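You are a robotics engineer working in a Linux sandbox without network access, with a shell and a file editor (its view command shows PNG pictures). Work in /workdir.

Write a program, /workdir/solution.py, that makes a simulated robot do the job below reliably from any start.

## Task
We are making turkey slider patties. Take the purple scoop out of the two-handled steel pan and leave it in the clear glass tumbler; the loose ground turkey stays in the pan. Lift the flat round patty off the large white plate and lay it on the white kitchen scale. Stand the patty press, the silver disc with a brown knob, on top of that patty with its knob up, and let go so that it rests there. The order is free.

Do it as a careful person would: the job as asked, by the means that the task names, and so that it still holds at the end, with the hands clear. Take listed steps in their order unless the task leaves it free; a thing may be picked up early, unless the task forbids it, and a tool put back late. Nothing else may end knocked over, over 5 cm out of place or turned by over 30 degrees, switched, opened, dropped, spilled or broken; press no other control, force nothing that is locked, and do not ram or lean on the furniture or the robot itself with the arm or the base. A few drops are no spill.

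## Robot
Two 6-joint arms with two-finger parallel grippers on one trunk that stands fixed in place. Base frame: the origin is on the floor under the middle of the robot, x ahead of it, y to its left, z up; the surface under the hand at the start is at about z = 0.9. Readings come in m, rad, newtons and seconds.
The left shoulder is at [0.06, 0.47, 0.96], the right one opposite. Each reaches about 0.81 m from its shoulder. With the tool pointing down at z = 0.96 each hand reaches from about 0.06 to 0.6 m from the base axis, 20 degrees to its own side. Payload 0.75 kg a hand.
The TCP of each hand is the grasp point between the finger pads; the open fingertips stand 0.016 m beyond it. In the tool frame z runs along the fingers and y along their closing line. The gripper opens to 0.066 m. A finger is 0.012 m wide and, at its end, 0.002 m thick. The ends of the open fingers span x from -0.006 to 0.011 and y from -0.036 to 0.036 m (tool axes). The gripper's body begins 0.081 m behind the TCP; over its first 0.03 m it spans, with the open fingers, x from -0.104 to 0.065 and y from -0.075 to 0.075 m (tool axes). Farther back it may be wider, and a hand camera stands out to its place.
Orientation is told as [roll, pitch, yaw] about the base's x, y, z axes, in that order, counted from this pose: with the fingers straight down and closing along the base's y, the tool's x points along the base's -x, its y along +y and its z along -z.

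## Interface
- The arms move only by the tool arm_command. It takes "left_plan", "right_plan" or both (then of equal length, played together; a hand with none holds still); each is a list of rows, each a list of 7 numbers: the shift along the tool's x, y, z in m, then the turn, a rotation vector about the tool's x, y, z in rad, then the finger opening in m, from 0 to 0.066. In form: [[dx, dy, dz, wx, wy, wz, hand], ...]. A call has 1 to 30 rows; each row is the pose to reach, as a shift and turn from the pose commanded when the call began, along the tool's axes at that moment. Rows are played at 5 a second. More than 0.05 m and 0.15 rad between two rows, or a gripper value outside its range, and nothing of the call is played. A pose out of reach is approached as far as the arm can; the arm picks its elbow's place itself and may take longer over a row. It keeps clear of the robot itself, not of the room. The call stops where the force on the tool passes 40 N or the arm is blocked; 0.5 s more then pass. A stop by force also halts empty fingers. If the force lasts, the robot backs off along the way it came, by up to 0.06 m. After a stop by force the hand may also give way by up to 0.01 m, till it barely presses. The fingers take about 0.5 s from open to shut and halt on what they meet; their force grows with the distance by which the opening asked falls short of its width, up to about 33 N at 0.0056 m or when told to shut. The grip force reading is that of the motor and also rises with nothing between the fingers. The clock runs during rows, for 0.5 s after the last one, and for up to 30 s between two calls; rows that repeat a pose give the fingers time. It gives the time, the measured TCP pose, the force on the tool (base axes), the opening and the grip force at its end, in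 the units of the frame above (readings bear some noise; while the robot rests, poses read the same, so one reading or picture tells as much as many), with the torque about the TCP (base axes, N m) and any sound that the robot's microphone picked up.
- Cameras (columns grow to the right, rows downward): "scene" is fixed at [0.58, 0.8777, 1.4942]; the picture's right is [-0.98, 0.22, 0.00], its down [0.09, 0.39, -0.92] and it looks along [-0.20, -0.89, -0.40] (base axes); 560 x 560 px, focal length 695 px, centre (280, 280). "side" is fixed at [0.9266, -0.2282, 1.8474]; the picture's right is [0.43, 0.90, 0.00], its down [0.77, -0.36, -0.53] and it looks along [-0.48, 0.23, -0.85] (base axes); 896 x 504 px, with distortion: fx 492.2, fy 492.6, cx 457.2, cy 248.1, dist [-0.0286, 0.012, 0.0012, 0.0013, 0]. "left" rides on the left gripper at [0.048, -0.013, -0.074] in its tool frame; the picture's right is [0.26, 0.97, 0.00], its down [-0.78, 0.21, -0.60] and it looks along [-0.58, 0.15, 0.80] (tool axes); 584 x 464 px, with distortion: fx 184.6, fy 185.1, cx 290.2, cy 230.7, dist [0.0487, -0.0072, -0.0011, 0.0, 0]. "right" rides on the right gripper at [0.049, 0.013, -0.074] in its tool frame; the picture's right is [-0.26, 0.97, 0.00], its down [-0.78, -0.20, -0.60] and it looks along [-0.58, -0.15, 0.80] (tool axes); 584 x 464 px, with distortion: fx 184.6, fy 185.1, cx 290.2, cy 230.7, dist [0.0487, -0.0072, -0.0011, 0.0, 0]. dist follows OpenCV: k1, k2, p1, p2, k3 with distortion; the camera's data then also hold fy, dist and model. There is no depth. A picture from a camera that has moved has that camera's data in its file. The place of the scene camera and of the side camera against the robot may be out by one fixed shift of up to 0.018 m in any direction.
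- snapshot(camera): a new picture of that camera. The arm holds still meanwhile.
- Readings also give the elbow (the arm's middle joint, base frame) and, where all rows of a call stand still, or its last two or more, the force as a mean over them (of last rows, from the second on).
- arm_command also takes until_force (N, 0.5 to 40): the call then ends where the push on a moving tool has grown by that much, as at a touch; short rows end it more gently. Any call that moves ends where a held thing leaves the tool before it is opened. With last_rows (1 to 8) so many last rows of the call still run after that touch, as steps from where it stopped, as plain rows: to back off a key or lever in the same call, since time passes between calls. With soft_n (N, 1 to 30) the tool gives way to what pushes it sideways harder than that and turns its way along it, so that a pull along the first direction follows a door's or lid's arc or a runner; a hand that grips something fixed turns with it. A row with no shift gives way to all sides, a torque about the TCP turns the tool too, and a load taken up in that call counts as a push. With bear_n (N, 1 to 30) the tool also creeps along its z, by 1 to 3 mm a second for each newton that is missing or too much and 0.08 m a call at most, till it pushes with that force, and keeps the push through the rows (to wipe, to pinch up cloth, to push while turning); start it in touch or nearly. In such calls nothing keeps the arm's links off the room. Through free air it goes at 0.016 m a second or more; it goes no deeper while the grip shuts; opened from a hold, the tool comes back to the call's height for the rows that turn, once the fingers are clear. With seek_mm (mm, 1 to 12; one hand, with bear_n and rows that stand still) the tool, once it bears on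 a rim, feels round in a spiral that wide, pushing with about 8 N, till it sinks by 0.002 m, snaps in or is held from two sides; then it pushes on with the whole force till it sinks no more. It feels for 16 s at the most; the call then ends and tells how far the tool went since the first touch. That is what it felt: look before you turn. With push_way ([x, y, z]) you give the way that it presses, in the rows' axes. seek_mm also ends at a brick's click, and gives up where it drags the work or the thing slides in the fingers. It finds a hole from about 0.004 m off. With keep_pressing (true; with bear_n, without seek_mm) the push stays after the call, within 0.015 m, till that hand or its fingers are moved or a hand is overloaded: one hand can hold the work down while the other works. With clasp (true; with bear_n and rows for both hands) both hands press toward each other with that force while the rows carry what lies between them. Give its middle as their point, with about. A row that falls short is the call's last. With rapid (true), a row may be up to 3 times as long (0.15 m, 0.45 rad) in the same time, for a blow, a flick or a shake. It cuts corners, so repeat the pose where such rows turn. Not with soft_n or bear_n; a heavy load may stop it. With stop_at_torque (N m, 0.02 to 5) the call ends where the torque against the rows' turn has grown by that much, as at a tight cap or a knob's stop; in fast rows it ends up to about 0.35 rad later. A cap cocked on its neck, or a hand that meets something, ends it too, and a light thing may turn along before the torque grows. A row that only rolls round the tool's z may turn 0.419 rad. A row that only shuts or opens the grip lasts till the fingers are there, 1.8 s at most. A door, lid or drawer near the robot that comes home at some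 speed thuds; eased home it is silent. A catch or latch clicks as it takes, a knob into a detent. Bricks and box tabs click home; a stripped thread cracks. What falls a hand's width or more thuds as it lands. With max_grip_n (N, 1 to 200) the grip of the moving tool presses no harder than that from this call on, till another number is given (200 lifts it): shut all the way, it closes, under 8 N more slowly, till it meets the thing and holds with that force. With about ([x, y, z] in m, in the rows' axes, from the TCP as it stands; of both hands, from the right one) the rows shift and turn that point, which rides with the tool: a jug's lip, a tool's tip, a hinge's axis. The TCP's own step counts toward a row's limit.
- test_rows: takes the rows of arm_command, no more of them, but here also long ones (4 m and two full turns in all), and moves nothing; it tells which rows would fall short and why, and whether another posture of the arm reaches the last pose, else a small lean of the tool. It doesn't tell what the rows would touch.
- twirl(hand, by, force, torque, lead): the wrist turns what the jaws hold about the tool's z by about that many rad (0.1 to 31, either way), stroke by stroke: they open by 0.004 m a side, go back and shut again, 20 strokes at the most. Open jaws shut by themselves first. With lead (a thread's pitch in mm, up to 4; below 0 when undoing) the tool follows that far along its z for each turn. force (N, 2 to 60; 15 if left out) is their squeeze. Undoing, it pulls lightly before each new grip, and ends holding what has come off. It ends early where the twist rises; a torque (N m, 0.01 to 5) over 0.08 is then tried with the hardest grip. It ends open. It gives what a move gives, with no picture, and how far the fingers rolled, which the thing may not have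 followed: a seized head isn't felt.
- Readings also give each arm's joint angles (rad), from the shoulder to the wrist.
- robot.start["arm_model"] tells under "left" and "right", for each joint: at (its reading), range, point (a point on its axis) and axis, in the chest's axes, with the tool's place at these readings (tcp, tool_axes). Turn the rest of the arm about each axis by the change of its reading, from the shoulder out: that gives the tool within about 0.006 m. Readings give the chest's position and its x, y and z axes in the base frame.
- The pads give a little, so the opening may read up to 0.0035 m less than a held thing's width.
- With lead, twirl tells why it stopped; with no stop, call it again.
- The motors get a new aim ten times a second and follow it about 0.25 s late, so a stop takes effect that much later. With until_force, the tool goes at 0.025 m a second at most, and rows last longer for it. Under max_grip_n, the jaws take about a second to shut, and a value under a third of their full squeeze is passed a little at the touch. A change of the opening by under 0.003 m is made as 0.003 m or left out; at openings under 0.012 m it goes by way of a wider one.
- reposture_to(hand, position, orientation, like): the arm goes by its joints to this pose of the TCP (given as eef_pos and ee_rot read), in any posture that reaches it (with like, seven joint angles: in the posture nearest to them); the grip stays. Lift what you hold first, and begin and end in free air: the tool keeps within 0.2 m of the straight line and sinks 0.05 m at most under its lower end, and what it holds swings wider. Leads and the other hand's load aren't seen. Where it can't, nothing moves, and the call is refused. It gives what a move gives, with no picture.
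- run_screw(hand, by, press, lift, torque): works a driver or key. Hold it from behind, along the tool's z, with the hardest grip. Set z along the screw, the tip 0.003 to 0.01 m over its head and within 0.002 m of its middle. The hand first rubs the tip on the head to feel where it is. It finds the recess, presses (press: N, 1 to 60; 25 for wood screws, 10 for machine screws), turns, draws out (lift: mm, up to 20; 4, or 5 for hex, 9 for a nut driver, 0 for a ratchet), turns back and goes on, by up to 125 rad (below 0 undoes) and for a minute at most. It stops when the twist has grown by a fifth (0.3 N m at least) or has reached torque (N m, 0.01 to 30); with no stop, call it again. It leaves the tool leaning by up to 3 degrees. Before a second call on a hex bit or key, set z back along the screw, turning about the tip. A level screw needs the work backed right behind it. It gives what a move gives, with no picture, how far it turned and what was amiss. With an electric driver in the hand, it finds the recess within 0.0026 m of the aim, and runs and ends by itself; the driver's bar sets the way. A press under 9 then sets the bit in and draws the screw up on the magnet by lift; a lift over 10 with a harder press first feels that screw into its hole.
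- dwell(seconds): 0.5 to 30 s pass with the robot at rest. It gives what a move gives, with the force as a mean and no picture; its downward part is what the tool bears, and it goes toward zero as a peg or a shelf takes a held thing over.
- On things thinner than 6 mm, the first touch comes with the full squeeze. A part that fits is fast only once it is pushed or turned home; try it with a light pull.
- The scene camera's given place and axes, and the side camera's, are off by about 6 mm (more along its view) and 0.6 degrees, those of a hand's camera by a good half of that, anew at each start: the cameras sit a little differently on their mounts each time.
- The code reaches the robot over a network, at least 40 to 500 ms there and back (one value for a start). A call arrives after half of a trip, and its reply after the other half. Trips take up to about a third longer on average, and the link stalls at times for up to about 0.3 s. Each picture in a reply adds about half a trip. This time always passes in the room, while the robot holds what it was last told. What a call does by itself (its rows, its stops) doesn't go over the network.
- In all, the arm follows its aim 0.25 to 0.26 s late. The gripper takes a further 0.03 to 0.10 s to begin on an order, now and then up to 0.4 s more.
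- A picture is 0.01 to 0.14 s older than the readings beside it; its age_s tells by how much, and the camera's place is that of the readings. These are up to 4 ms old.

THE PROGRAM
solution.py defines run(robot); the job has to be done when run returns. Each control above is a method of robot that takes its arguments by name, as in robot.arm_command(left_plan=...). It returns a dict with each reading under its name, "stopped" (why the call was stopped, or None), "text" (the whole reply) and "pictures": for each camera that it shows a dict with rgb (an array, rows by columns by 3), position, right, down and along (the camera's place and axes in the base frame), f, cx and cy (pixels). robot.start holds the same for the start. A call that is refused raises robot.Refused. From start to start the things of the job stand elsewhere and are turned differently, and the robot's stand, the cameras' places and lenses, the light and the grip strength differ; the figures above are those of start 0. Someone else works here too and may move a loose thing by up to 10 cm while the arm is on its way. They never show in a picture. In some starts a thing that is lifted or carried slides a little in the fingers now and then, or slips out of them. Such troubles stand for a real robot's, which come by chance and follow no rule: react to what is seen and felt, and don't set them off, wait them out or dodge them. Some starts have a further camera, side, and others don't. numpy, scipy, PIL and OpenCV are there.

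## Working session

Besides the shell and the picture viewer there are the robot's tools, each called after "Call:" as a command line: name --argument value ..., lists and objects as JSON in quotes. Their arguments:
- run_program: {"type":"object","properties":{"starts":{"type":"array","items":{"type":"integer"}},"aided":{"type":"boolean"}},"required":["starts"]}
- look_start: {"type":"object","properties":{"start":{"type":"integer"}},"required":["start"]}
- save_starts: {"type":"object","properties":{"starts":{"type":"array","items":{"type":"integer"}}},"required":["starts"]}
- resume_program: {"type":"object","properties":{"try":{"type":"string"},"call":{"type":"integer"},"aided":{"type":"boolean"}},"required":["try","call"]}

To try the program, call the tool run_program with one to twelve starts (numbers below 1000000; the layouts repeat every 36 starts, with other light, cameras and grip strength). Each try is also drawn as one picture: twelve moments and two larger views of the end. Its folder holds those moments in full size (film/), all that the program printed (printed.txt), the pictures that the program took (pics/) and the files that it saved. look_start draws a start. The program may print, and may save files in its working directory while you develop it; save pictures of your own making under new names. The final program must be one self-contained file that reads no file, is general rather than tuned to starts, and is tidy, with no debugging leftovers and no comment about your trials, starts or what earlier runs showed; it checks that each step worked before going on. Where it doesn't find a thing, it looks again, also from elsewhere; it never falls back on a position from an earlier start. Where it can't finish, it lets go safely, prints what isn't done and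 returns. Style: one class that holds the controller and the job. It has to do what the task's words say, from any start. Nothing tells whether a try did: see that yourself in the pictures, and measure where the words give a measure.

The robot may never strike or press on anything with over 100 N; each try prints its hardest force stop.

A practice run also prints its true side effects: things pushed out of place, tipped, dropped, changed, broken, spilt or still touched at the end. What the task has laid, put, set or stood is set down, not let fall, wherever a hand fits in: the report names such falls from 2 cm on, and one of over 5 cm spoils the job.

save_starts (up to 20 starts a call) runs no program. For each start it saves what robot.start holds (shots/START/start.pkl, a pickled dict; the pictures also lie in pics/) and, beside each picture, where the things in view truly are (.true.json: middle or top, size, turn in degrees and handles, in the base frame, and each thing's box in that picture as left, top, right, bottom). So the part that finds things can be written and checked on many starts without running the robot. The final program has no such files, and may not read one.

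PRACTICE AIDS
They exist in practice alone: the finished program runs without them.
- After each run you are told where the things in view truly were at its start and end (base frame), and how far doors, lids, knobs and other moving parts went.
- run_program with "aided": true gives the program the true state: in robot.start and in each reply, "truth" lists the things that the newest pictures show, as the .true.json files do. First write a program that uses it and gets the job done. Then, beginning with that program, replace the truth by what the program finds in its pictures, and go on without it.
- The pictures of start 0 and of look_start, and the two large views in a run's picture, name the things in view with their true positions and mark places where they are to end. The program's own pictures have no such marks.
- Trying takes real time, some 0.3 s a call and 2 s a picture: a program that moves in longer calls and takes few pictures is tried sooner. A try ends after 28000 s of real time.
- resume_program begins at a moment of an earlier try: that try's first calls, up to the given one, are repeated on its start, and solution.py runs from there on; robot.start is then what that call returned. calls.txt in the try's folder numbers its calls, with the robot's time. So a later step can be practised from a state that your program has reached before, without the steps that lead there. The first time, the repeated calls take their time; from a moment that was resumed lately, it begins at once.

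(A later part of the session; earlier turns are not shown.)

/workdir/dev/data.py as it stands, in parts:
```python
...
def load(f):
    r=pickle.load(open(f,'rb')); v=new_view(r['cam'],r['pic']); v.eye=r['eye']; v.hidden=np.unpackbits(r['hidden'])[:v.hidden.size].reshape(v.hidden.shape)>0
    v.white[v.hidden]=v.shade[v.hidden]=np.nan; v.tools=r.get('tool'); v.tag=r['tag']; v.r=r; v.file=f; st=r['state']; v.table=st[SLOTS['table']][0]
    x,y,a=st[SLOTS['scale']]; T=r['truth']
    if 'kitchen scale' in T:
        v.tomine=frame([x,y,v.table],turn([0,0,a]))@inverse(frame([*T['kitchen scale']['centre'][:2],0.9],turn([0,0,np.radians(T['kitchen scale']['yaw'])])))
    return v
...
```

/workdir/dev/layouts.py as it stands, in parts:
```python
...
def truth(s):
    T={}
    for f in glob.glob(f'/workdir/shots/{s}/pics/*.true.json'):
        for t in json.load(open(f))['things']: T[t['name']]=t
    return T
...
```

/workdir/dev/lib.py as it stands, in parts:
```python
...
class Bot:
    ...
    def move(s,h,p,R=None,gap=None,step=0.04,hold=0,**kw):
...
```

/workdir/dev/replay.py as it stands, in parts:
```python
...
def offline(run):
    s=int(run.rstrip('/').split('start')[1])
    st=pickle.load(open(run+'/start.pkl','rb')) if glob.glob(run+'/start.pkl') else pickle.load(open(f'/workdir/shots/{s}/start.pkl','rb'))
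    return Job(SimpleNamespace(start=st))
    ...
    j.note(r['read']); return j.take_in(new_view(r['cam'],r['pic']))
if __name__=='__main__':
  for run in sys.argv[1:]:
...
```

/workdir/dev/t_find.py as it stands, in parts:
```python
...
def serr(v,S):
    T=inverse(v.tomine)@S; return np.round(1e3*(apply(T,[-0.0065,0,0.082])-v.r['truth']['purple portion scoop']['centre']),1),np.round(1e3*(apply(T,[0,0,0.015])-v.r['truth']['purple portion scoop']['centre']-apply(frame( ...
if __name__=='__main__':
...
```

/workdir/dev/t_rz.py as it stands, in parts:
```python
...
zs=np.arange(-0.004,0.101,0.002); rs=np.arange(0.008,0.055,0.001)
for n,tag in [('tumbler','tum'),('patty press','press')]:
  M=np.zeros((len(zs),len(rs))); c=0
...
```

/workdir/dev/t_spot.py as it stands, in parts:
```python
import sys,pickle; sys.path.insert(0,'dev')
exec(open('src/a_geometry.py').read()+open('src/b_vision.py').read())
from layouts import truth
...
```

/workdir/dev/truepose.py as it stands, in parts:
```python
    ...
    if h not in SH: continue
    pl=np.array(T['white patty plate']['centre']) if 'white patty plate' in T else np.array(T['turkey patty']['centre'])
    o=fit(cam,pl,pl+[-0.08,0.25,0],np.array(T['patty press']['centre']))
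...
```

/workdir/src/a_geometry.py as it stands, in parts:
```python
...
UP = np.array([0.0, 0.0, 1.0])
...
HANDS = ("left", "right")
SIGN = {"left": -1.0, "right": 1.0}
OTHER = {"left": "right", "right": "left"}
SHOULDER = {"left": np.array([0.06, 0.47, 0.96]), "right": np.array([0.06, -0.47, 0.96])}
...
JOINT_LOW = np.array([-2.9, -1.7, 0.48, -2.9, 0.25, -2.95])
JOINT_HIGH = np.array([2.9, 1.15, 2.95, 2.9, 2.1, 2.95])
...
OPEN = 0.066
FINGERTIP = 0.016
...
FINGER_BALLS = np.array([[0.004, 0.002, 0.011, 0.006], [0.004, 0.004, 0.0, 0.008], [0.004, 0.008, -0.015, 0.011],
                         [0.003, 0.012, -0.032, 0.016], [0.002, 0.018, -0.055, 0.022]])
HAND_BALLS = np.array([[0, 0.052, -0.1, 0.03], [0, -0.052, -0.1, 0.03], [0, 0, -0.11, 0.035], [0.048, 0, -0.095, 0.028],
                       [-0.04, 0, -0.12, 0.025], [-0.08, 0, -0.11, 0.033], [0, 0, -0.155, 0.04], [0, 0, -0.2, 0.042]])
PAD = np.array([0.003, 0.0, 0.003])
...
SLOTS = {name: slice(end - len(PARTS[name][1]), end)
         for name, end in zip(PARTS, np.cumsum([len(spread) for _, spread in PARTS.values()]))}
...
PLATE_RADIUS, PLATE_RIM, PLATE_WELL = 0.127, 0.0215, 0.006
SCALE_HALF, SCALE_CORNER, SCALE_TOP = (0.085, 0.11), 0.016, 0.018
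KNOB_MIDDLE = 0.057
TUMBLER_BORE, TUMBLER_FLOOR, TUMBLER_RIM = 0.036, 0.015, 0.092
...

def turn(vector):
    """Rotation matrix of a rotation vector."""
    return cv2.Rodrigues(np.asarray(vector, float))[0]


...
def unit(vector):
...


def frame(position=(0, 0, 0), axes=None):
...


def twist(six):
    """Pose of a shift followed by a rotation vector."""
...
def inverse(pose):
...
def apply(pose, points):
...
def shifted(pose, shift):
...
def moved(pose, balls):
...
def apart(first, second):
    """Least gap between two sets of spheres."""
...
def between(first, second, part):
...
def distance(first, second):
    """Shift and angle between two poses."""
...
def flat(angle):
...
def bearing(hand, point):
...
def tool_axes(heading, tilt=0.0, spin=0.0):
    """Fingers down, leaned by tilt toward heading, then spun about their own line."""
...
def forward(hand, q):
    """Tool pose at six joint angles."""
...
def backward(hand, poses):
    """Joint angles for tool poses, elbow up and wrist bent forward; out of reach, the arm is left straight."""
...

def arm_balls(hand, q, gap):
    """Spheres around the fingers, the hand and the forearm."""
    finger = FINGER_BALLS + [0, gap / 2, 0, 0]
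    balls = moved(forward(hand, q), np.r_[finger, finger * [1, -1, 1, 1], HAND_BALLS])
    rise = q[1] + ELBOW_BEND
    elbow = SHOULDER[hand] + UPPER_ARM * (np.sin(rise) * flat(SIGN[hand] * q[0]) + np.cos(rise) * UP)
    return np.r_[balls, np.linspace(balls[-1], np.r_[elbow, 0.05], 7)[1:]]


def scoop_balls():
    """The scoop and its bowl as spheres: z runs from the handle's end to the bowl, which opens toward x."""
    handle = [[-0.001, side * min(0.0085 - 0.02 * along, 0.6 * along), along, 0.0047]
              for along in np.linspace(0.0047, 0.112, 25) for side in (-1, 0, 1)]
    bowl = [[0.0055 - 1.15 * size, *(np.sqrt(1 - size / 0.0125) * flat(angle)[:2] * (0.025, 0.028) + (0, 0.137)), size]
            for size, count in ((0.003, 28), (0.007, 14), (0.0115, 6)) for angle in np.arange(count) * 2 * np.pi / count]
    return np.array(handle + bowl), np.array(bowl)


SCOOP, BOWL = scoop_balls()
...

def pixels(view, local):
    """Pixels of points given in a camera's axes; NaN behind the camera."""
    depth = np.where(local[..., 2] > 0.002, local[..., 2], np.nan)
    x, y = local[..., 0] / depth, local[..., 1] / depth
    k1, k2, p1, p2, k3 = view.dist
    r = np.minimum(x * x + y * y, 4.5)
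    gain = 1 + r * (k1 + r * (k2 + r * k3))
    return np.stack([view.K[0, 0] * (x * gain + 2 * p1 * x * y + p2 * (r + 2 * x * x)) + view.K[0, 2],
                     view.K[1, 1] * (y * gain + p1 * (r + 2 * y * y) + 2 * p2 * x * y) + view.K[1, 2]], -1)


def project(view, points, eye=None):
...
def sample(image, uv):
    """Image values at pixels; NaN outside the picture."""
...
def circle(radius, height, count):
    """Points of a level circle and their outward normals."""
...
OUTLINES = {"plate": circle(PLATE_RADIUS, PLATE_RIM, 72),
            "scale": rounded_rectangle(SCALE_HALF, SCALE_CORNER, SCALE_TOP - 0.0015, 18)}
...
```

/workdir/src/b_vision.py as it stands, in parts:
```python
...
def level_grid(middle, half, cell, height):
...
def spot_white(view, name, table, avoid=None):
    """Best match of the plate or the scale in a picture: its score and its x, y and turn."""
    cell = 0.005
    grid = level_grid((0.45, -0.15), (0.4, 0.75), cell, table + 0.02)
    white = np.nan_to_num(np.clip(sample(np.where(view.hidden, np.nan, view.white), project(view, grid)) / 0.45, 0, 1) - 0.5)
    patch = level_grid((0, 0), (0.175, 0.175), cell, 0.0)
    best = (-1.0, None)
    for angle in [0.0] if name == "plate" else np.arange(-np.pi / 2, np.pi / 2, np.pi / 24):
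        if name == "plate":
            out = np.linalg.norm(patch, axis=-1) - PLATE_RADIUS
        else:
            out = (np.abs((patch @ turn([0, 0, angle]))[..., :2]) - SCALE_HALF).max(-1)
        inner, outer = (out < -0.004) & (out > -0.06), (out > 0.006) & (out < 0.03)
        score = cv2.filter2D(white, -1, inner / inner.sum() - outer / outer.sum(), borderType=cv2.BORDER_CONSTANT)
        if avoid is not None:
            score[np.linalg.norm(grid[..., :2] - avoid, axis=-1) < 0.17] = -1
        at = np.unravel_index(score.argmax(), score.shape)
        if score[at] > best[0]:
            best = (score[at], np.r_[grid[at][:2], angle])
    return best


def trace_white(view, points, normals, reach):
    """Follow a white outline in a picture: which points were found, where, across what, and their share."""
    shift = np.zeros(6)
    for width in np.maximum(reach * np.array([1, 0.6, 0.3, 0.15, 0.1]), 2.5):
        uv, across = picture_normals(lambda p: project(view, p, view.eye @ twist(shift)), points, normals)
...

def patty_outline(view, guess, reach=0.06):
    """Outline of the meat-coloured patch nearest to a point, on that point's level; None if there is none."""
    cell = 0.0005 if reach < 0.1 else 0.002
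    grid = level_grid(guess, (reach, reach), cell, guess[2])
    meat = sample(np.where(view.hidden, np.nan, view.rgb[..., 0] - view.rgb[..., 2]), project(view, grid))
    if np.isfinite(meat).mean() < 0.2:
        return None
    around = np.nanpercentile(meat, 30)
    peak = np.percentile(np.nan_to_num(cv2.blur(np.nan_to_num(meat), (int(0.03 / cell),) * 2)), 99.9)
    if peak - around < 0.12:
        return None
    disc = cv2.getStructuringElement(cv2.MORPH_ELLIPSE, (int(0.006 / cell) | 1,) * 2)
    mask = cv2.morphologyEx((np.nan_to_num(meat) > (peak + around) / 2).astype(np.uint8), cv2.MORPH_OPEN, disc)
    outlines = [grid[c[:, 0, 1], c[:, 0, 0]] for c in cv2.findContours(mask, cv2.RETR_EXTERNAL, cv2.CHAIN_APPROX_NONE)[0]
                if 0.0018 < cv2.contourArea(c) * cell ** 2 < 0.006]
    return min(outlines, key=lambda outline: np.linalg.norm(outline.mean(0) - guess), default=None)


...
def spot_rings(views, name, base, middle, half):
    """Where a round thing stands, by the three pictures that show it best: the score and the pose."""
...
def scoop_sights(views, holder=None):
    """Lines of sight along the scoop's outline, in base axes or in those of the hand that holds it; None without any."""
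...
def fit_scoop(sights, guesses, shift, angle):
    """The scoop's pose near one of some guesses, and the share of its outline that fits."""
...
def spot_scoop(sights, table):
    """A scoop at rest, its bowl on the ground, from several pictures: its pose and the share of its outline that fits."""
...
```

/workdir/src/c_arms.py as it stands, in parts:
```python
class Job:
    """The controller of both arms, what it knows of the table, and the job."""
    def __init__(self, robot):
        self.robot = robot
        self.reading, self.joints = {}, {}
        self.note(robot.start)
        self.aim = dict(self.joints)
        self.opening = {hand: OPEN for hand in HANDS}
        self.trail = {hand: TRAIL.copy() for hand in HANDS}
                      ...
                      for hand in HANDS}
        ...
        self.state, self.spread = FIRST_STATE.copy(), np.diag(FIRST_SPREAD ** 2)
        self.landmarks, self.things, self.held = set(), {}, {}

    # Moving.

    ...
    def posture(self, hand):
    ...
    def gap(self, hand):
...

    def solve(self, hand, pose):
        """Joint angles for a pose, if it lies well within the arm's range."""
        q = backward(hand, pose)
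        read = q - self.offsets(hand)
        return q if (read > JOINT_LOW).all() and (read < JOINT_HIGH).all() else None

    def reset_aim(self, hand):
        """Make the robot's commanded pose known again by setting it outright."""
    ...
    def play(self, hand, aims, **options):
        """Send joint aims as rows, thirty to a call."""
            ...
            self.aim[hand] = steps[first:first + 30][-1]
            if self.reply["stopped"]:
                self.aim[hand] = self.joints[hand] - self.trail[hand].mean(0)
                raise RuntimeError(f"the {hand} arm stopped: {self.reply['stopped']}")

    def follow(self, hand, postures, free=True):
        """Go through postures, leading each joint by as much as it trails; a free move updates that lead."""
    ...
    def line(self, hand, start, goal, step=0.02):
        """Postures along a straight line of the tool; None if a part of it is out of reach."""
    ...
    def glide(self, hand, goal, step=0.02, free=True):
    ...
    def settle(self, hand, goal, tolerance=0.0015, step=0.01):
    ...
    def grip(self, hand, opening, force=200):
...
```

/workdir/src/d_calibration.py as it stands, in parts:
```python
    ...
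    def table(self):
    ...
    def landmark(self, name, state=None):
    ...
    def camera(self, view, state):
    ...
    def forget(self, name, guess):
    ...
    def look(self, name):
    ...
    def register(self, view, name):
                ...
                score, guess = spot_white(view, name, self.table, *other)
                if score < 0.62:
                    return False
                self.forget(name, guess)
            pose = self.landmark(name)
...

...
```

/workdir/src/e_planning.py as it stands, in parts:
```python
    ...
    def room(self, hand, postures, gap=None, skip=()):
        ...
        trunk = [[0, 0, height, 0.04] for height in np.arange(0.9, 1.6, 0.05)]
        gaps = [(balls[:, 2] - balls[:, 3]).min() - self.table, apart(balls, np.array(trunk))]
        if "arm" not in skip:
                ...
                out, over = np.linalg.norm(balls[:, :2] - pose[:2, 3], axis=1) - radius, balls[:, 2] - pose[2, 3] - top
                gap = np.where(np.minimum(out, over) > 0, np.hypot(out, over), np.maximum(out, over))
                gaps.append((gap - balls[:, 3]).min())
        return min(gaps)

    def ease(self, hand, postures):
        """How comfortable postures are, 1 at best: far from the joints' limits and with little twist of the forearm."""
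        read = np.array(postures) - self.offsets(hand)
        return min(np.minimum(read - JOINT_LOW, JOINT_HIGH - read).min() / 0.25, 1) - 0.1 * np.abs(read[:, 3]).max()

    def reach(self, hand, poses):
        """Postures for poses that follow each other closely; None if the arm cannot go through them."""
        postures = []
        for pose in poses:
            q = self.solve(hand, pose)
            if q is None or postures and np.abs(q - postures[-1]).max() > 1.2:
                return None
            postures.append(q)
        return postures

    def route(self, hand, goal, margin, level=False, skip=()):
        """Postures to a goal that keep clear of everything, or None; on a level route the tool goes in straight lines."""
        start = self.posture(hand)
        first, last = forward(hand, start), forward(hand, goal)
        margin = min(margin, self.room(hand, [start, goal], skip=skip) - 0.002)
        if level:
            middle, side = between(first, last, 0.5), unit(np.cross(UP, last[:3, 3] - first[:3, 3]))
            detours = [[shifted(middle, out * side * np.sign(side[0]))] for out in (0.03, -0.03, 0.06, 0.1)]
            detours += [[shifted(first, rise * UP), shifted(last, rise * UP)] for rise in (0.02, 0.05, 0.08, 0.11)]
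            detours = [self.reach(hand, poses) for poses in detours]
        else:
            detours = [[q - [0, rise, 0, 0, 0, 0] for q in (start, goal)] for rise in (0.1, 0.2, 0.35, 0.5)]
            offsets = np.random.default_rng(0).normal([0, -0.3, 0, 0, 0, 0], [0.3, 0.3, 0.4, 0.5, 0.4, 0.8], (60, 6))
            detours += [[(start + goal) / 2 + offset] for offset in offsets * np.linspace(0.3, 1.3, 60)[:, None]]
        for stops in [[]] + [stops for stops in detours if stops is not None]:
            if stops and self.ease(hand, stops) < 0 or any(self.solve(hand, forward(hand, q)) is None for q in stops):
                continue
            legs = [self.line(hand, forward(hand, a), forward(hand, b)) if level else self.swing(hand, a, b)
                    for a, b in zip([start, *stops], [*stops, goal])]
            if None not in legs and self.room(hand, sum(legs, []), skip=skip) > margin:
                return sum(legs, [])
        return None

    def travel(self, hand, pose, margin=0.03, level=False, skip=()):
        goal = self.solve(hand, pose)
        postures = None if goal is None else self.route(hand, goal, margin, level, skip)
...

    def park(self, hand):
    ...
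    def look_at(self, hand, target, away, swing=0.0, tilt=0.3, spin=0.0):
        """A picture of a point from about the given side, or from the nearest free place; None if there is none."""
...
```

```bash
cd /workdir; python3 - <<'E'
p='src/a_geometry.py'; s=open(p).read()
a=s.index('KNOB_MIDDLE = '); b=s.index('def turn(')
s=s[:a]+'''PATTY_HALF_HEIGHT, PATTY_SQUEEZE = 0.01, 0.64
WEIGHING_PAN = np.array([0.0, 0.018, SCALE_TOP])
KNOB_MIDDLE = 0.057
TUMBLER_BORE, TUMBLER_FLOOR, TUMBLER_RIM = (0.032, 0.0375), 0.015, 0.092
PAN_RADIUS, PAN_RIM = 0.155, 0.122
SCOOP_LENGTH, SCOOP_OPENING = 0.164, 0.056
# Level circles that show as edges (radius, height, weight), and the score from which a thing counts as seen.
RINGS = {"tumbler": [(0.039, 0.092, 0.65), (0.0345, 0.005, 0.35)], "press": [(0.0495, 0.004, 0.65), (0.019, 0.066, 0.35)],
         "pan": [(PAN_RADIUS, PAN_RIM - 0.003, 1.0)]}
SEEN = {"tumbler": 0.3, "press": 0.45, "pan": 0.25}
# Upright cylinders to keep out of: radius and top.
CYLINDERS = {"tumbler": [(0.041, TUMBLER_RIM)], "press": [(0.05, 0.008), (0.02, 0.075)], "patty": [(0.04, 0.025)],
             "pan": [(PAN_RADIUS + 0.002, PAN_RIM)], "handles": [(0.21, PAN_RIM)], "plate": [(PLATE_RADIUS, PLATE_RIM)],
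             "scale": [(0.125, SCALE_TOP + 0.003)]}
# Sides to look from: swing about the vertical, tilt and spin of the hand.
SURVEY = [(0, 0.3, 0), (0.9, 0.55, 0.6), (-0.9, 0.55, -0.6), (0, 0.1, 1.5), (0, 0.75, 0), (0, 0.3, -1.5), (0, 0.5, 2.7)]
SIDES = [(0.7, 0.6, 0), (-0.7, 0.6, 0), (0, 0.2, 0)]


'''+s[b:]
s=s.replace("(0, 0.137))","(0, SCOOP_LENGTH - 0.027))")
s=s.replace('''def pixels(''','''def scoop_grasps(depths, inset):
    """Tool poses in the scoop's axes: so far down the handle, on its edges or faces, leaning along it."""
    grasps = [frame([0, 0, depth], turn([0, 0, roll]) @ turn([0, lean, 0])) @ frame(-PAD - [0, 0, inset])
              for depth, roll, lean in product(depths, np.arange(4) * np.pi / 2, np.arange(-2, 2.01, 0.125))]
    return np.array([grasp for grasp in grasps if apart(moved(grasp, HAND_BALLS), SCOOP) > 0.005])


def scoop_entries():
    """Ways into the tumbler: the scoop's pose over the rim and on the floor, and how near it then is to the glass."""
    entries, plays = [], []
    for lean, roll in product((0.2, 0.35, 0.48, 0.6), np.arange(8) * np.pi / 4):
        balls = moved(frame(axes=tool_axes(0, lean, roll)), SCOOP)
        middle = balls[-len(BOWL):, :3].mean(0)
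        lift = TUMBLER_FLOOR - (balls[:, 2] - balls[:, 3]).min()
        inside = balls[balls[:, 2] + lift < TUMBLER_RIM + 0.003] - [*middle[:2], -lift, 0]
        bore = np.interp(inside[:, 2], (TUMBLER_FLOOR, TUMBLER_RIM), TUMBLER_BORE) - inside[:, 3]
        play, ahead = max(((bore - np.hypot(inside[:, 0] + ahead, inside[:, 1])).min(), ahead) for ahead in np.arange(0, 0.012, 0.001))
        low = frame([ahead - middle[0], -middle[1], lift], tool_axes(0, lean, roll))
        bowl = apply(low, BOWL[:, :3].mean(0))
        for heading, flatter in product(np.arange(24) * np.pi / 12, (0.0, 0.35)):
            high = frame((TUMBLER_RIM + 0.045) * UP, turn([0, -flatter, 0])) @ shifted(low, -bowl)
            entries.append(frame(axes=turn([0, 0, heading])) @ np.array([high, low]))
            plays.append(play - 0.003 * flatter)
    return np.array(entries), np.array(plays)


ENTRIES, ENTRY_PLAY = scoop_entries()


def pixels(''')
open(p,'w').write(s)

p='src/e_planning.py'; s=open(p).read()
a=s.index('    def ease('); b=s.index('    def travel(')
s=s[:a]+'''    def ease(self, hand, postures):
        """How comfortable runs of postures are: 1 at best, less near the joints' limits, minus infinity beyond them."""
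        read = postures - self.offsets(hand)
        spare = np.minimum(read - JOINT_LOW, JOINT_HIGH - read).min((-1, -2))
        smooth = (np.abs(np.diff(read, axis=-2)) < 1.2).all((-1, -2))
        return np.where(smooth & (spare > 0.03), np.minimum(spare / 0.25, 1) - 0.1 * np.abs(read[..., 3]).max(-1), -np.inf)

    def choose(self, hand, paths, merit=0.0, gap=None, skip=(), least=0.003):
        """The best of many short paths of the tool by comfort, merit and clearance: its score and its index."""
        postures = backward(hand, np.asarray(paths))
        scores = self.ease(hand, postures) + merit
        best = (-np.inf, None)
        for index in np.argsort(-scores)[:300]:
            if scores[index] + 1 <= best[0]:
                break
            room = self.room(hand, postures[index], gap, skip)
            if room > least and scores[index] + min(room / 0.02, 1) > best[0]:
                best = (scores[index] + min(room / 0.02, 1), index)
        return best

    def route(self, hand, goal, margin, level=False, skip=()):
        """Postures to a goal that keep clear of everything, or None; on a level route the tool goes in straight lines."""
        start = self.posture(hand)
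        first, last = forward(hand, start), forward(hand, goal)
        margin = min(margin, self.room(hand, [start, goal], skip=skip) - 0.002)
        if level:
            middle, side = between(first, last, 0.5), unit(np.cross(UP, last[:3, 3] - first[:3, 3]))
            detours = [[shifted(first, rise * UP)] for rise in (0.01, 0.02, 0.03)]
            detours += [[shifted(middle, out * side * np.sign(side[0]) + 0.015 * UP)] for out in (0.03, -0.03, 0.06, 0.1)]
            detours += [[shifted(first, rise * UP), shifted(last, rise * UP)] for rise in (0.03, 0.06, 0.09, 0.12)]
            detours = [backward(hand, np.array(poses)) for poses in detours]
        else:
            detours = [[q - [0, rise, 0, 0, 0, 0] for q in (start, goal)] for rise in (0.1, 0.2, 0.35, 0.5)]
            offsets = np.random.default_rng(0).normal([0, -0.3, 0, 0, 0, 0], [0.3, 0.3, 0.4, 0.5, 0.4, 0.8], (60, 6))
            detours += [[(start + goal) / 2 + offset] for offset in offsets * np.linspace(0.3, 1.3, 60)[:, None]]
        for stops in [[]] + detours:
            if not all(self.within_range(hand, q) for q in stops):
                continue
            legs = [self.line(hand, forward(hand, a), forward(hand, b)) if level else self.swing(hand, a, b)
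                    for a, b in zip([start, *stops], [*stops, goal])]
            if None not in legs and self.room(hand, sum(legs, []), skip=skip) > margin:
                return sum(legs, [])
        return None

    def rise(self, hand, margin=0.03, skip=()):
        """Raise the arm at the shoulder until it and its load are clear."""
        postures = [self.posture(hand)]
        while len(postures) < 16 and self.room(hand, postures[-1:], skip=skip + ("arm",)) < margin:
            postures.append(postures[-1] - [0, 0.02, 0, 0, 0, 0])
        if len(postures) > 1:
            self.follow(hand, postures[1:])

'''+s[b:]
s=s.replace("gaps = [(balls[:, 2] - balls[:, 3]).min() - self.table, apart","gaps = [(balls[:, 2] - balls[:, 3]).min() - self.table - self.unknown, apart")
s=s.replace('''                gap = np.where(np.minimum(out, over) > 0, np.hypot(out, over), np.maximum(out, over))
                gaps.append((gap - balls[:, 3]).min())''','''                away = np.where(np.minimum(out, over) > 0, np.hypot(out, over), np.maximum(out, over))
                gaps.append((away - balls[:, 3]).min())''')
open(p,'w').write(s)

p='src/c_arms.py'; s=open(p).read()
s=s.replace('''    def solve(self, hand, pose):
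        """Joint angles for a pose, if it lies well within the arm's range."""
        q = backward(hand, pose)
        read = q - self.offsets(hand)
        return q if (read > JOINT_LOW).all() and (read < JOINT_HIGH).all() else None
''','''    def within_range(self, hand, q):
        return ((JOINT_LOW < q - self.offsets(hand)) & (q - self.offsets(hand) < JOINT_HIGH)).all()

    def solve(self, hand, pose):
        q = backward(hand, pose)
        return q if self.within_range(hand, q) else None
''')
s=s.replace("set(), {}, {}\n","set(), {}, {}\n        self.unknown = 0.13\n")
s=s.replace('''            if self.reply["stopped"]:
                self.aim[hand] = self.joints[hand] - self.trail[hand].mean(0)
                raise RuntimeError(f"the {hand} arm stopped: {self.reply['stopped']}")
''','''            stopped = self.reply["stopped"]
            if stopped:
                if hand in self.held:
                    self.opening[hand] = min(self.opening[hand], max(self.gap(hand), 0.0))
                self.reset_aim(hand)
                raise RuntimeError(f"the {hand} arm stopped: {stopped}")
''')
open(p,'w').write(s)

p='src/d_calibration.py'; s=open(p).read()
s=s.replace('''                if score < 0.62:
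                    return False
''','''                if score < 0.62 or name in self.landmarks and np.linalg.norm(guess[:2] - self.landmark(name)[:2, 3]) < 0.015:
                    return False
''')
open(p,'w').write(s)
p='src/b_vision.py'; s=open(p).read()
s=s.replace('''            best = (score[at], np.r_[grid[at][:2], angle])
    return best
''','''            best = (score[at], np.r_[grid[at][:2], angle])
    if name == "scale" and best[1] is not None:
        ends = [frame([*best[1][:2], table], turn([0, 0, best[1][2] + flip])) for flip in (0, np.pi)]
        strip = level_grid((0, -0.085), (0.065, 0.012), 0.002, SCALE_TOP)
        marks = [np.std(sample(view.white, project(view, apply(end, strip)))) for end in ends]
        best[1][2] += np.pi * (marks[1] > marks[0])
    return best
''')
s=s.replace('its score and its x, y and turn."""','its score and its x, y and turn (the display toward -y)."""')
s=s.replace('''def patty_outline(view, guess, reach=0.06):''','''def patty_outline(view, guess, reach=0.07):''').replace("    cell = 0.0005 if reach < 0.1 else 0.002\n","    cell = 0.0007\n")
s=s.replace('''    return min(outlines, key=lambda outline: np.linalg.norm(outline.mean(0) - guess), default=None)
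''','''    whole = [outline for outline in outlines if np.abs(outline - guess).max() < reach - 2 * cell]
    return min(whole, key=lambda outline: np.linalg.norm(outline.mean(0) - guess), default=None)


def centroid(outline):
    moments = cv2.moments(1000 * outline[:, :2].astype(np.float32))
    return np.r_[np.array([moments["m10"], moments["m01"]]) / moments["m00"] / 1000, outline[0, 2]]
''')
open(p,'w').write(s)
E
cat > src/f_finding.py <<'E'

    # Finding things.

    def nearer(self, point):
        return min((hand for hand in HANDS if hand not in self.held), key=lambda hand: np.linalg.norm(point - SHOULDER[hand]))

    def inspect(self, hand, target, away, sides=SIDES):
        views = [self.look_at(hand, target, away, *side) for side in sides]
        return [view for view in views if view is not None]

    def find_landmarks(self):
        for hand, ahead, aside, tilt in [("right", 0.27, 0.3, 0.3), ("right", 0.33, 0.5, 0.5), ("right", 0.36, 0.15, 0.5),
                                         ("left", 0.33, 0.2, 0.4), ("left", 0.3, 0.45, 0.4)]:
            self.park(OTHER[hand])
            self.travel(hand, frame([ahead, -SIGN[hand] * aside, 1.24], tool_axes(0.1 * SIGN[hand], tilt)))
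            self.look(hand)
            if len(self.landmarks) == len(OUTLINES):
                return
        raise RuntimeError("the plate and the scale are not to be seen")

    def survey(self, sides):
        """Pictures of the whole work place from each free hand and from the fixed cameras."""
        views = []
        for hand in [hand for hand in ("right", "left") if hand not in self.held]:
            if OTHER[hand] not in self.held:
                self.park(OTHER[hand])
            views += self.inspect(hand, self.landmark("scale")[:3, 3] + [0.03, -0.13 * SIGN[hand], 0], 0.34, sides)
            self.park(hand)
        views += [self.look(name) for name in self.fixed]
        self.forget("play", 0.0)
        for view in views:
            view.eye = self.camera(view, self.state)
        return views

    def ground(self, point):
        """Height of what lies under a point: the scale, the plate or the table."""
        if (np.abs(apply(inverse(self.landmark("scale")), point)[:2]) < SCALE_HALF).all():
            return self.table + SCALE_TOP
        out = np.linalg.norm(point[:2] - self.landmark("plate")[:2, 3])
        return self.table + np.interp(out, (0.6 * PLATE_RADIUS, PLATE_RADIUS), (PLATE_WELL, PLATE_RIM), right=0.0)

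    def spot_patty(self, view, near, half):
        """The patty's outline in one picture, searched window by window outward from a place."""
        for middle in sorted(level_grid(near, (half, half), 0.04, 0.0).reshape(-1, 3), key=lambda at: np.linalg.norm(at - near)):
            if "pan" in self.things and np.linalg.norm((middle - self.things["pan"][:3, 3])[:2]) < PAN_RADIUS + 0.03:
                continue
            outline = patty_outline(view, middle + (self.ground(middle) + PATTY_HALF_HEIGHT) * UP)
            if outline is not None:
                middle = centroid(outline) * [1, 1, 0]
                return patty_outline(view, middle + (self.ground(middle) + PATTY_HALF_HEIGHT) * UP)
        return None

    def spot(self, name, views, near, half):
        """Pose of a thing that these pictures show within reach of a place; None if they do not."""
        if not views:
            return None
        if name == "scoop":
            sights = scoop_sights(views)
            pose, share = spot_scoop(sights, self.table) if sights and sights.count > 1 else (None, 0.0)
            return pose if share > 0.85 else None
        if name == "patty":
            overhead = sorted(views, key=lambda view: np.linalg.norm((view.eye[:3, 3] - near)[:2]))[:3]
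            outlines = (self.spot_patty(view, near, min(half, 0.24)) for view in overhead)
            return next((frame(centroid(outline) - PATTY_HALF_HEIGHT * UP) for outline in outlines if outline is not None), None)
        bases = (0.0, 0.012, 0.024, 0.036) if name == "press" else (0.0,)
        score, pose = max((spot_rings(views, name, self.table + base, near, (min(half, 0.32), half)) for base in bases),
                          key=lambda found: found[0])
        if name == "press" and len(views) > 1:
            score, pose = max((spot_rings(views, name, pose[2, 3] + more, pose[:3, 3], (0.012, 0.012))
                               for more in np.arange(-0.008, 0.009, 0.002)), key=lambda found: found[0])
        return pose if score > SEEN[name] else None

    def find(self, name):
        """Look for a thing closely where it was last, else all over the table and then closely."""
        for sides in (None, SURVEY[:3], SURVEY[3:]):
            views = self.survey(sides) if sides else []
            near = self.things.get(name, self.landmark("plate" if name == "patty" else "scale"))
            guess = self.spot(name, views, near[:3, 3], 0.6) if sides else self.things.get(name)
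            if guess is None:
                continue
            target = guess[:3, 3] + (0.0 if name in ("scoop", "patty") else 0.04) * UP
            hand = self.nearer(target)
            if OTHER[hand] not in self.held:
                self.park(OTHER[hand])
            views = self.inspect(hand, target, 0.22, SIDES[2:] if name == "patty" else SIDES)
            if name == "scoop":
                views += [self.look(camera) for camera in self.fixed]
            pose = self.spot(name, views, guess[:3, 3], 0.12)
            if pose is not None:
                self.things[name] = pose
                return pose
        raise RuntimeError(f"the {name} is not to be seen")

    def begin(self):
        """Calibrate both arms and take stock of the table."""
        for hand in HANDS:
            self.reset_aim(hand)
        self.find_landmarks()
        views = self.survey(SURVEY)
        for name in ("pan", "scoop", "tumbler", "press", "patty"):
            near = self.landmark("plate" if name == "patty" else "scale")[:3, 3] + [0.2 * (name == "pan"), 0, 0]
            pose = self.spot(name, views, near, 0.6)
            if pose is not None:
                self.things[name] = pose
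            elif name != "pan":
                self.find(name)
        if "pan" not in self.things:
            scoop = self.things["scoop"]
            self.things["pan"] = frame((scoop[:3, 3] + 0.17 * unit(scoop[:3, 2] * [1, 1, 0])) * [1, 1, 0] + self.table * UP)
        self.things["handles"], self.unknown = self.things["pan"], 0.0
E
cat > src/g_job.py <<'E'

    # Taking and leaving.

    def take(self, hand, name, opening, force=200):
        self.held[hand] = SimpleNamespace(name=name, pose=inverse(self.pose(hand)) @ self.things.pop(name))
        self.grip(hand, opening, force)

    def drop_from_mind(self, hand):
        load = self.held.pop(hand)
        self.things[load.name] = self.pose(hand) @ load.pose

    def release(self, hand, opening=OPEN):
        self.drop_from_mind(hand)
        self.grip(hand, opening)

    def check_hold(self, hand, least, most):
        if not least < self.gap(hand) < most:
            raise RuntimeError(f"the {self.held[hand].name} is not in the {hand} hand")

    def back_off(self, hand, way=0.06):
        pose = self.pose(hand)
        self.glide(hand, pose @ frame([0, 0, -way]), 0.01, free=False)

    # The patty.

    def on_scale(self, point, within):
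        return np.linalg.norm((apply(inverse(self.landmark("scale")), point) - WEIGHING_PAN)[:2]) < within

    def patty_grasp(self, hand, outline, spins):
        """Fingertips just over the ground on both sides of the patty's narrowest width: the pose and that width."""
        middle, options = centroid(outline), []
        for spin, tilt in product(spins, (0.0, 0.12, 0.25)):
            axes = tool_axes(bearing(hand, middle) + spin, tilt)
            across = (outline - middle) @ axes[:, 1]
            at = (middle + axes[:, 1] * (across.max() + across.min()) / 2) * [1, 1, 0]
            tips = max(self.ground(at + side * axes[:, 1] * OPEN / 2) for side in (-1, 1)) + 0.002
            options.append((frame(at + tips * UP, axes) @ frame([-0.001, 0, -FINGERTIP]), np.ptp(across),
                            -50 * np.ptp(across) - 0.1 * abs(spin) - 8 * tilt))
        paths = [[shifted(pose, 0.075 * UP), pose] for pose, _, _ in options]
        index = self.choose(hand, paths, [merit for _, _, merit in options], OPEN, ("patty", "plate", "scale", "arm"), -0.002)[1]
        if index is None:
            raise RuntimeError("the patty is out of reach")
        return options[index][:2]

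    def softly(self, move, *arguments):
        """The gripper takes yielding meat for a lost load and stops; go on, since the pictures tell the truth."""
        for _ in range(3):
            try:
                return move(*arguments)
            except RuntimeError as trouble:
                if "left the tool" not in str(trouble):
                    raise
        raise RuntimeError("the patty keeps sliding")

    def check_patty_held(self, hand):
        view = self.look(hand)
        probes = level_grid((-0.018, 0), (0.004, 0.008), 0.002, 0.002)
        meat = sample(view.rgb[..., 0] - view.rgb[..., 2], project(view, apply(self.pose(hand), probes)))
        self.debug_meat = meat
        if np.nanmedian(meat) < 0.2:
            raise RuntimeError(f"the patty is not in the {hand} hand")

    def lay_patty(self):
        """True if the patty lies on the scale; else one try at laying it there."""
        if self.on_scale(self.things["press"][:3, 3], 0.05):
            return True
        middle = self.find("patty")[:3, 3]
        if self.on_scale(middle, 0.035):
            return True
        hand = self.nearer(middle)
        grasp = self.patty_grasp(hand, middle + circle(0.033, PATTY_HALF_HEIGHT, 16)[0], [0.0])[0]
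        spins = np.arange(-1.6, 1.61, 0.1)
        for _ in range(2):
            self.travel(hand, shifted(grasp, 0.075 * UP))
            outline = self.spot_patty(self.look(hand), middle, 0.0)
            if outline is None or np.linalg.norm((centroid(outline) - middle)[:2]) > 0.015:
                raise RuntimeError("the patty is no longer where it was")
            grasp, width = self.patty_grasp(hand, outline, spins)
            spins = [np.arctan2(-grasp[0, 1], grasp[1, 1]) - bearing(hand, middle)]
        self.things["patty"] = frame(centroid(outline))
        self.glide(hand, shifted(grasp, 0.026 * UP), 0.01)
        self.settle(hand, shifted(grasp, 0.026 * UP), 0.001)
        self.glide(hand, grasp, 0.004, free=False)
        self.held[hand] = SimpleNamespace(name="patty", pose=inverse(grasp) @ self.things.pop("patty"))
        self.softly(self.grip, hand, min(PATTY_SQUEEZE * width, 0.043), 12)
        for height, step in ((0.012, 0.003), (0.04, 0.005)):
            self.softly(self.glide, hand, shifted(grasp, height * UP), step, False)
        self.check_patty_held(hand)
        self.softly(lambda: self.travel(hand, shifted(self.patty_place(hand), 0.028 * UP), 0.005, level=True))
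        self.check_patty_held(hand)
        place = self.patty_place(hand)
        self.softly(self.glide, hand, shifted(place, 0.02 * UP), 0.01)
        self.softly(self.glide, hand, place, 0.004, False)
        self.release(hand)
        self.back_off(hand, 0.05)
        return False

    def patty_place(self, hand):
        """The tool's pose that has the held patty just over the weighing pan, as level as the reach allows."""
        target, now, load = apply(self.landmark("scale"), WEIGHING_PAN), self.pose(hand), self.held[hand].pose
        heading, poses, merits = np.arctan2(-now[0, 1], now[1, 1]), [], []
        for spin, tilt, short in product(np.arange(-1.6, 1.61, 0.2), np.arange(0, 0.91, 0.075), (0.0, 0.012)):
            axes = tool_axes(bearing(hand, target) + spin, tilt)
            lowest = 0.003 + FINGERTIP * np.cos(tilt) + 0.02 * np.sin(tilt)
            at = target - (axes @ load[:3, 3]) * [1, 1, 0] - short * flat(bearing(hand, target)) + lowest * UP
            poses.append(frame(at, axes))
            merits.append(-5 * tilt - 30 * short - 0.3 * abs(bearing(hand, target) + spin - heading))
        index = self.choose(hand, [[shifted(pose, 0.03 * UP), pose] for pose in poses], merits, OPEN, ("patty", "scale"))[1]
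        if index is None:
            raise RuntimeError("the scale is out of reach")
        return poses[index]

    # The press.

    def knob_grasp(self, hand, base, tilt, skip):
        """The best pose of a hand at the knob of a press that stands at a point: its score and the pose."""
        poses = [frame(base + KNOB_MIDDLE * UP, tool_axes(bearing(hand, base) + swing, tilt)) @ frame(-PAD)
                 for swing in np.arange(-1.6, 1.61, 0.2)]
        paths = [[pose @ frame([0, 0, -0.06]), pose, shifted(pose, 0.035 * UP)] for pose in poses]
        score, index = self.choose(hand, paths, -0.1 * np.abs(np.arange(-1.6, 1.61, 0.2)), OPEN, skip)
        return score, None if index is None else poses[index]

    def press_on_patty(self):
        press, patty = self.things["press"][:3, 3], self.things["patty"][:3, 3]
        return np.linalg.norm((press - patty)[:2]) < 0.02 and self.on_scale(press, 0.05) and press[2] > self.table + SCALE_TOP + 0.006

    def stand_press(self):
        """True if the press stands on the patty; else one try at standing it there."""
        base = self.find("press")[:3, 3]
        if self.press_on_patty():
            return True
        if not self.on_scale(base, 0.09):
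            self.find("patty")
        if not self.on_scale(self.things["patty"][:3, 3], 0.035):
            raise RuntimeError("the patty is not on the scale")
        on_scale = apply(inverse(self.landmark("scale")), self.things["patty"][:3, 3] + 0.018 * UP)
        seat, skip = apply(self.landmark("scale"), on_scale), ("press", "arm")
        score, hand, tilt = max((min(self.knob_grasp(hand, point, tilt, skip)[0] for point in (base, seat)) - tilt, hand, tilt)
                                for hand, tilt in product(HANDS, np.arange(0, 1.21, 0.1)))
        if not np.isfinite(score):
            raise RuntimeError("the press is out of reach")
        self.park(OTHER[hand])
        grasp = self.knob_grasp(hand, base, tilt, skip)[1]
        self.travel(hand, grasp @ frame([0, 0, -0.06]))
        score, seen = spot_rings([self.look(hand)], "press", base[2], base, (0.02, 0.02))
        if score < SEEN["press"]:
            raise RuntimeError("the press is no longer where it was")
        self.things["press"], grasp = seen, shifted(grasp, seen[:3, 3] - base)
        self.glide(hand, grasp, 0.008)
        self.settle(hand, grasp, 0.002)
        self.take(hand, "press", 0.0)
        self.check_hold(hand, 0.028, 0.045)
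        self.glide(hand, shifted(grasp, 0.03 * UP), 0.005, free=False)
        self.travel(hand, shifted(self.knob_grasp(hand, seat, tilt, skip)[1], 0.025 * UP), 0.008, level=True)
        self.look(hand)
        self.check_hold(hand, 0.028, 0.045)
        seat = apply(self.landmark("scale"), on_scale)
        place = self.knob_grasp(hand, seat, tilt, skip)[1]
        self.settle(hand, shifted(place, 0.02 * UP), 0.002)
        self.glide(hand, place, 0.003, free=False)
        self.release(hand)
        self.back_off(hand)
        return False

    # The scoop.

    def scoop_entry(self, hand, in_hand):
        """The best way for a hand to put the scoop that it holds like this into the tumbler: score and index."""
        tools = self.things["tumbler"] @ ENTRIES @ inverse(in_hand)
        paths = np.concatenate([tools, tools[:, 1:] @ frame([0, 0, -0.05])], 1)
        return self.choose(hand, paths, np.minimum(ENTRY_PLAY / 0.006, 1.2), SCOOP_OPENING, ("scoop", "arm"), 0.004)

    def scoop_pick(self):
        """The best hand and grasp for the scoop where it lies; best are those that also reach the tumbler."""
        scoop, options = self.things["scoop"], []
        for hand, inset in product(HANDS, (0.0, 0.008)):
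            grasps = scoop_grasps((0.016, 0.035, 0.055), inset)
            paths = np.stack([scoop @ grasps @ frame([0, 0, -0.06]), scoop @ grasps], 1)
            for grasp, path in zip(grasps, paths):
                score = self.choose(hand, [path], -100 * inset, SCOOP_OPENING, ("scoop", "handles", "arm"), 0.002)[0]
                if np.isfinite(score):
                    handed = -2 - 40 * apply(grasp, PAD)[2] - 2 * (1 - grasp[2, 2])
                    options.append((score + max(self.scoop_entry(hand, inverse(grasp))[0], handed), hand, grasp))
        if not options:
            raise RuntimeError("the scoop is out of reach")
        return max(options, key=lambda option: option[0])[1:]

    def sight_scoop(self, hand):
        """Measure with the other hand's camera how a hand holds the scoop; gives the pictures."""
        load = self.held[hand]
        target = apply(self.pose(hand) @ load.pose, [0, 0, 0.11])
        views = self.inspect(OTHER[hand], target, 0.22, ((0.6, 0.8, 0), (-0.6, 0.8, 0), (0, 0.5, 0)))
        self.check_hold(hand, 0.003, 0.032)
        sights = scoop_sights(views + [self.look(camera) for camera in self.fixed], hand)
        guesses = [load.pose @ twist([0, 0, 0, 0, 0, roll]) for roll in (0, np.pi)]
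        pose, share = fit_scoop(sights, guesses, 0.02, 0.4) if sights else (None, 0.0)
        if share < 0.85:
            raise RuntimeError(f"the scoop is not to be seen in the {hand} hand")
        load.pose = pose
        return views

    def pick_scoop(self):
        hand, grasp = self.scoop_pick()
        self.park(OTHER[hand])
        self.grip(hand, SCOOP_OPENING)
        self.travel(hand, self.things["scoop"] @ grasp @ frame([0, 0, -0.06]), skip=("handles",))
        self.approach_scoop(hand, grasp)
        scoop = self.things["scoop"]
        self.take(hand, "scoop", 0.0)
        self.check_hold(hand, 0.003, 0.032)
        self.glide(hand, shifted(self.pose(hand), 0.015 * UP + 0.04 * scoop[2, 2] * scoop[:3, 2]), 0.006, free=False)
        self.rise(hand, 0.02)
        self.check_hold(hand, 0.003, 0.032)
        return hand

    def approach_scoop(self, hand, grasp):
        sights = scoop_sights([self.look(hand)])
        pose, share = fit_scoop(sights, [self.things["scoop"]], 0.006, 0.03) if sights else (None, 0.0)
        if share < 0.85:
            raise RuntimeError("the scoop is no longer where it was")
        self.things["scoop"] = pose
        self.glide(hand, pose @ grasp, 0.008)
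        self.settle(hand, pose @ grasp, 0.002)

    def meeting(self, giver):
        """Where the hands meet: the scoop's pose there, and the taker's grasp that goes on into the tumbler."""
        taker, tumbler = OTHER[giver], self.things["tumbler"][:3, 3]
        in_hand = self.held[giver].pose
        taken = apply(inverse(in_hand), PAD)[2]
        grasps = scoop_grasps([depth for depth in (0.016, 0.05, 0.06) if abs(depth - taken) > 0.03], 0.0)
        entries = np.array([self.scoop_entry(taker, inverse(grasp))[0] for grasp in grasps])
        scoops = np.array([frame([x, y, self.table + z], tool_axes(heading, tilt, roll)) for x, y, z, heading, tilt, roll in product(
            tumbler[0] + np.array([-0.12, -0.06, 0.0]), (-0.08, 0.0, 0.08), (0.2, 0.26), np.arange(12) * np.pi / 6,
            (0.3, 0.7, 1.1), np.arange(8) * np.pi / 4)])
        giving = backward(giver, (scoops @ inverse(in_hand))[:, None] @ np.array([np.eye(4), frame([0, 0, -0.06])]))
        eases = self.ease(giver, giving)
        scoops, giving, eases = (values[np.isfinite(eases)] for values in (scoops, giving, eases))
        best = (-np.inf, None, None)
        for grasp, entry in zip(grasps, entries):
            between_hands = apart(moved(grasp, hand_balls(SCOOP_OPENING)), moved(inverse(in_hand), hand_balls(SCOOP_OPENING)))
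            if between_hands < 0.008 or not np.isfinite(entry):
                continue
            taking = backward(taker, (scoops @ grasp)[:, None] @ np.array([frame([0, 0, -0.06]), np.eye(4)]))
            scores = entry + eases + self.ease(taker, taking) + min(between_hands / 0.02, 1) - 3 * scoops[:, 2, 3]
            for index in np.argsort(-scores)[:40]:
                if scores[index] <= best[0]:
                    break
                if min(self.room(giver, giving[index], skip=("arm",)), self.room(taker, taking[index], skip=("arm",))) > 0.03 and \
                        apart(*(arm_balls(*arm, OPEN)[10:] for arm in ((giver, giving[index, 0]), (taker, taking[index, 1])))) > 0.025:
                    best = (scores[index], scoops[index], grasp)
        if best[1] is None:
            raise RuntimeError("the hands cannot pass the scoop on")
        return best[1:]

    def hand_over(self, giver):
        taker = OTHER[giver]
        self.travel(giver, self.meeting(giver)[0] @ inverse(self.held[giver].pose))
        self.sight_scoop(giver)
        self.park(taker)
        scoop, grasp = self.meeting(giver)
        self.travel(giver, scoop @ inverse(self.held[giver].pose))
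        self.grip(taker, SCOOP_OPENING)
        self.travel(taker, self.pose(giver) @ self.held[giver].pose @ grasp @ frame([0, 0, -0.06]))
        self.check_hold(giver, 0.003, 0.032)
        self.things["scoop"] = self.pose(giver) @ self.held[giver].pose
        try:
            self.approach_scoop(taker, grasp)
            self.take(taker, "scoop", 0.0)
            self.check_hold(taker, 0.003, 0.032)
        finally:
            self.things.pop("scoop", None)
        del self.held[giver]
        self.grip(giver, SCOOP_OPENING)
        self.back_off(giver)
        return taker

    def scoop_in_tumbler(self):
        bowl = apply(self.things["scoop"], BOWL[:, :3].mean(0)) - self.things["tumbler"][:3, 3]
        return np.linalg.norm(bowl[:2]) < 0.028 and bowl[2] < 0.065

    def move_scoop(self):
        """True if the scoop stands in the tumbler; else one try at putting it there."""
        self.find("tumbler")
        if not self.held:
            self.find("scoop")
            if self.scoop_in_tumbler():
                return True
        hand = next(iter(self.held), None) or self.pick_scoop()
        if self.scoop_entry(hand, self.held[hand].pose)[1] is None:
            hand = self.hand_over(hand)
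        load = self.held[hand]
        for _ in range(2):
            index = self.scoop_entry(hand, load.pose)[1]
            if index is None:
                raise RuntimeError("the tumbler is out of reach")
            self.park(OTHER[hand])
            self.travel(hand, self.things["tumbler"] @ ENTRIES[index, 0] @ inverse(load.pose))
            tumbler = self.spot("tumbler", self.sight_scoop(hand), self.things["tumbler"][:3, 3], 0.12)
            if tumbler is None:
                raise RuntimeError("the tumbler is no longer where it was")
            self.things["tumbler"] = tumbler
            high, low = tumbler @ ENTRIES[index] @ inverse(load.pose)
            if distance(self.pose(hand), high)[0] < 0.03 and self.line(hand, high, low):
                break
        else:
            raise RuntimeError("the scoop does not get over the tumbler")
        self.settle(hand, high, 0.002)
        entry = tumbler @ ENTRIES[index] @ frame(BOWL[:, :3].mean(0))
        self.follow(hand, [backward(hand, between(*entry, part) @ frame(-BOWL[:, :3].mean(0)) @ inverse(load.pose))
                           for part in np.linspace(0, 1, 20)[1:]], free=False)
        self.release(hand, SCOOP_OPENING)
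        self.back_off(hand, 0.05)
        self.rise(hand)
        return False
E
python3 - <<'E'
p='/workdir/src/a_geometry.py'; s=open(p).read()
s=s.replace('''def arm_balls(hand, q, gap):
    """Spheres around the fingers, the hand and the forearm."""
    finger = FINGER_BALLS + [0, gap / 2, 0, 0]
    balls = moved(forward(hand, q), np.r_[finger, finger * [1, -1, 1, 1], HAND_BALLS])
''','''def hand_balls(gap):
    finger = FINGER_BALLS + [0, gap / 2, 0, 0]
    return np.r_[finger, finger * [1, -1, 1, 1], HAND_BALLS]


def arm_balls(hand, q, gap):
    """Spheres around the fingers, the hand and the forearm."""
    balls = moved(forward(hand, q), hand_balls(gap))
''')
open(p,'w').write(s)
E
./build.sh; cat > dev/t_plan.py <<'E'
from data import *
from replay import offline
import json,time
def world(s):
    st=pickle.load(open(f'shots/{s}/start.pkl','rb')); j=Job(SimpleNamespace(start=st)); T={}
    for f in glob.glob(f'shots/{s}/pics/*.true.json'):
        for t in json.load(open(f))['things']: T[t['name']]=t
    c=lambda n:np.array([*T[n]['centre'][:2],0.9]); j.unknown=0; j.landmarks={'plate','scale'}
    j.state[SLOTS['plate']][:2]=c('white patty plate')[:2]; j.state[SLOTS['scale']][:2]=c('kitchen scale')[:2]
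    j.things=dict(tumbler=frame(c('tumbler')),press=frame(c('patty press')),pan=frame(c('purple portion scoop')+[.097,.073,0]),patty=frame(apply(j.landmark('scale'),WEIGHING_PAN)))
    j.things['handles']=j.things['pan']; j.things['scoop']=frame(T['purple portion scoop']['centre'],tool_axes(np.pi/4,0.628,np.pi))@frame([0.0065,0,-0.082]); return j
def desc(g): return f"s{apply(g,PAD)[2]:.3f} lean{np.arccos(g[2,2]):.2f} y{np.round(g[:2,1]).astype(int)} x.z{g[2,0]:.1f}"
def edesc(j,h,g,i):
    e=ENTRIES[i]; q=backward(h,j.things['tumbler']@e[1]@g); return f"lean {np.arccos(-e[1,2,2]):.2f}/{np.arccos(-e[0,2,2]):.2f} play {ENTRY_PLAY[i]*1e3:.1f} q{np.round(q,1)}"
if __name__=='__main__':
  for s in map(int,sys.argv[1:]):
    j=world(s); t=time.time(); base=j.things['press'][:3,3]; seat=j.things['patty'][:3,3]+[0,0,0.018]
    pr=max((min(j.knob_grasp(h,p,tilt,('press','arm'))[0] for p in(base,seat))-tilt,h,tilt) for h,tilt in product(HANDS,np.arange(0,1.21,0.1))); t1=time.time()-t
    j.things['press']=frame(seat); h,g=j.scoop_pick(); sc,i=j.scoop_entry(h,inverse(g)); R=np.linalg.norm((j.things['tumbler'][:3,3]-SHOULDER['right'])[:2])
    print(s,f'press {pr[0]:.1f} {pr[1][0]} {pr[2]:.1f} ({t1:.1f}s) | R{R:.2f} {h[0]} {desc(g)} {sc:.1f}',edesc(j,h,g,i) if i is not None else '',f'({time.time()-t-t1:.1f}s)')
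    if i is None:
        t=time.time(); j.held[h]=SimpleNamespace(name='scoop',pose=inverse(g)); del j.things['scoop']; S,g2=j.meeting(h); sc,i=j.scoop_entry(OTHER[h],inverse(g2))
        print('      meet',np.round(S[:3,3],2),np.round(S[:3,2],1),np.round(backward(h,S@g),1),np.round(backward(OTHER[h],S@g2),1),desc(g2),f'{sc:.1f}',edesc(j,OTHER[h],g2,i),f'({time.time()-t:.1f}s)')
E
python3 dev/t_plan.py 0 1 2 5 6 7 8 14 16 18 20 22 23 27 28 33 34
```

```text
0 press 1.5 r 0.5 (0.1s) | R0.71 r s0.016 lean0.62 y[-1  0] x.z-0.6 3.2 lean 0.48/0.83 play 7.1 q[0.9 0.7 0.8 0.3 1.  2. ] (0.6s)
1 press 1.5 l 0.5 (0.1s) | R0.77 r s0.016 lean0.88 y[ 0 -1] x.z0.8 3.0 lean 0.35/0.70 play 7.8 q[ 0.9  0.8  0.8  0.9  0.5 -1. ] (0.4s)
2 press 1.7 l 0.3 (0.1s) | R0.67 r s0.016 lean0.38 y[ 0 -1] x.z0.4 3.2 lean 0.48/0.48 play 7.3 q[ 1.2  0.4  1.3 -0.2  0.6  0.3] (0.3s)
5 press 1.7 l 0.3 (0.1s) | R0.82 r s0.016 lean1.00 y[ 0 -1] x.z0.8 2.5 lean 0.48/0.83 play 6.3 q[ 0.9  1.   0.7  1.5  0.4 -1.5] (0.3s)Traceback (most recent call last):
  File "/workdir/dev/t_plan.py", line 17, in <module>
    j=world(s); t=time.time(); base=j.things['press'][:3,3]; seat=j.things['patty'][:3,3]+[0,0,0.018]
  File "/workdir/dev/t_plan.py", line 9, in world
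    j.state[SLOTS['plate']][:2]=c('white patty plate')[:2]; j.state[SLOTS['scale']][:2]=c('kitchen scale')[:2]
                                                                                        ~^^^^^^^^^^^^^^^^^
  File "/workdir/dev/t_plan.py", line 8, in <lambda>
    c=lambda n:np.array([*T[n]['centre'][:2],0.9]); j.unknown=0; j.landmarks={'plate','scale'}
                          ~^^^
KeyError: 'kitchen scale'
```

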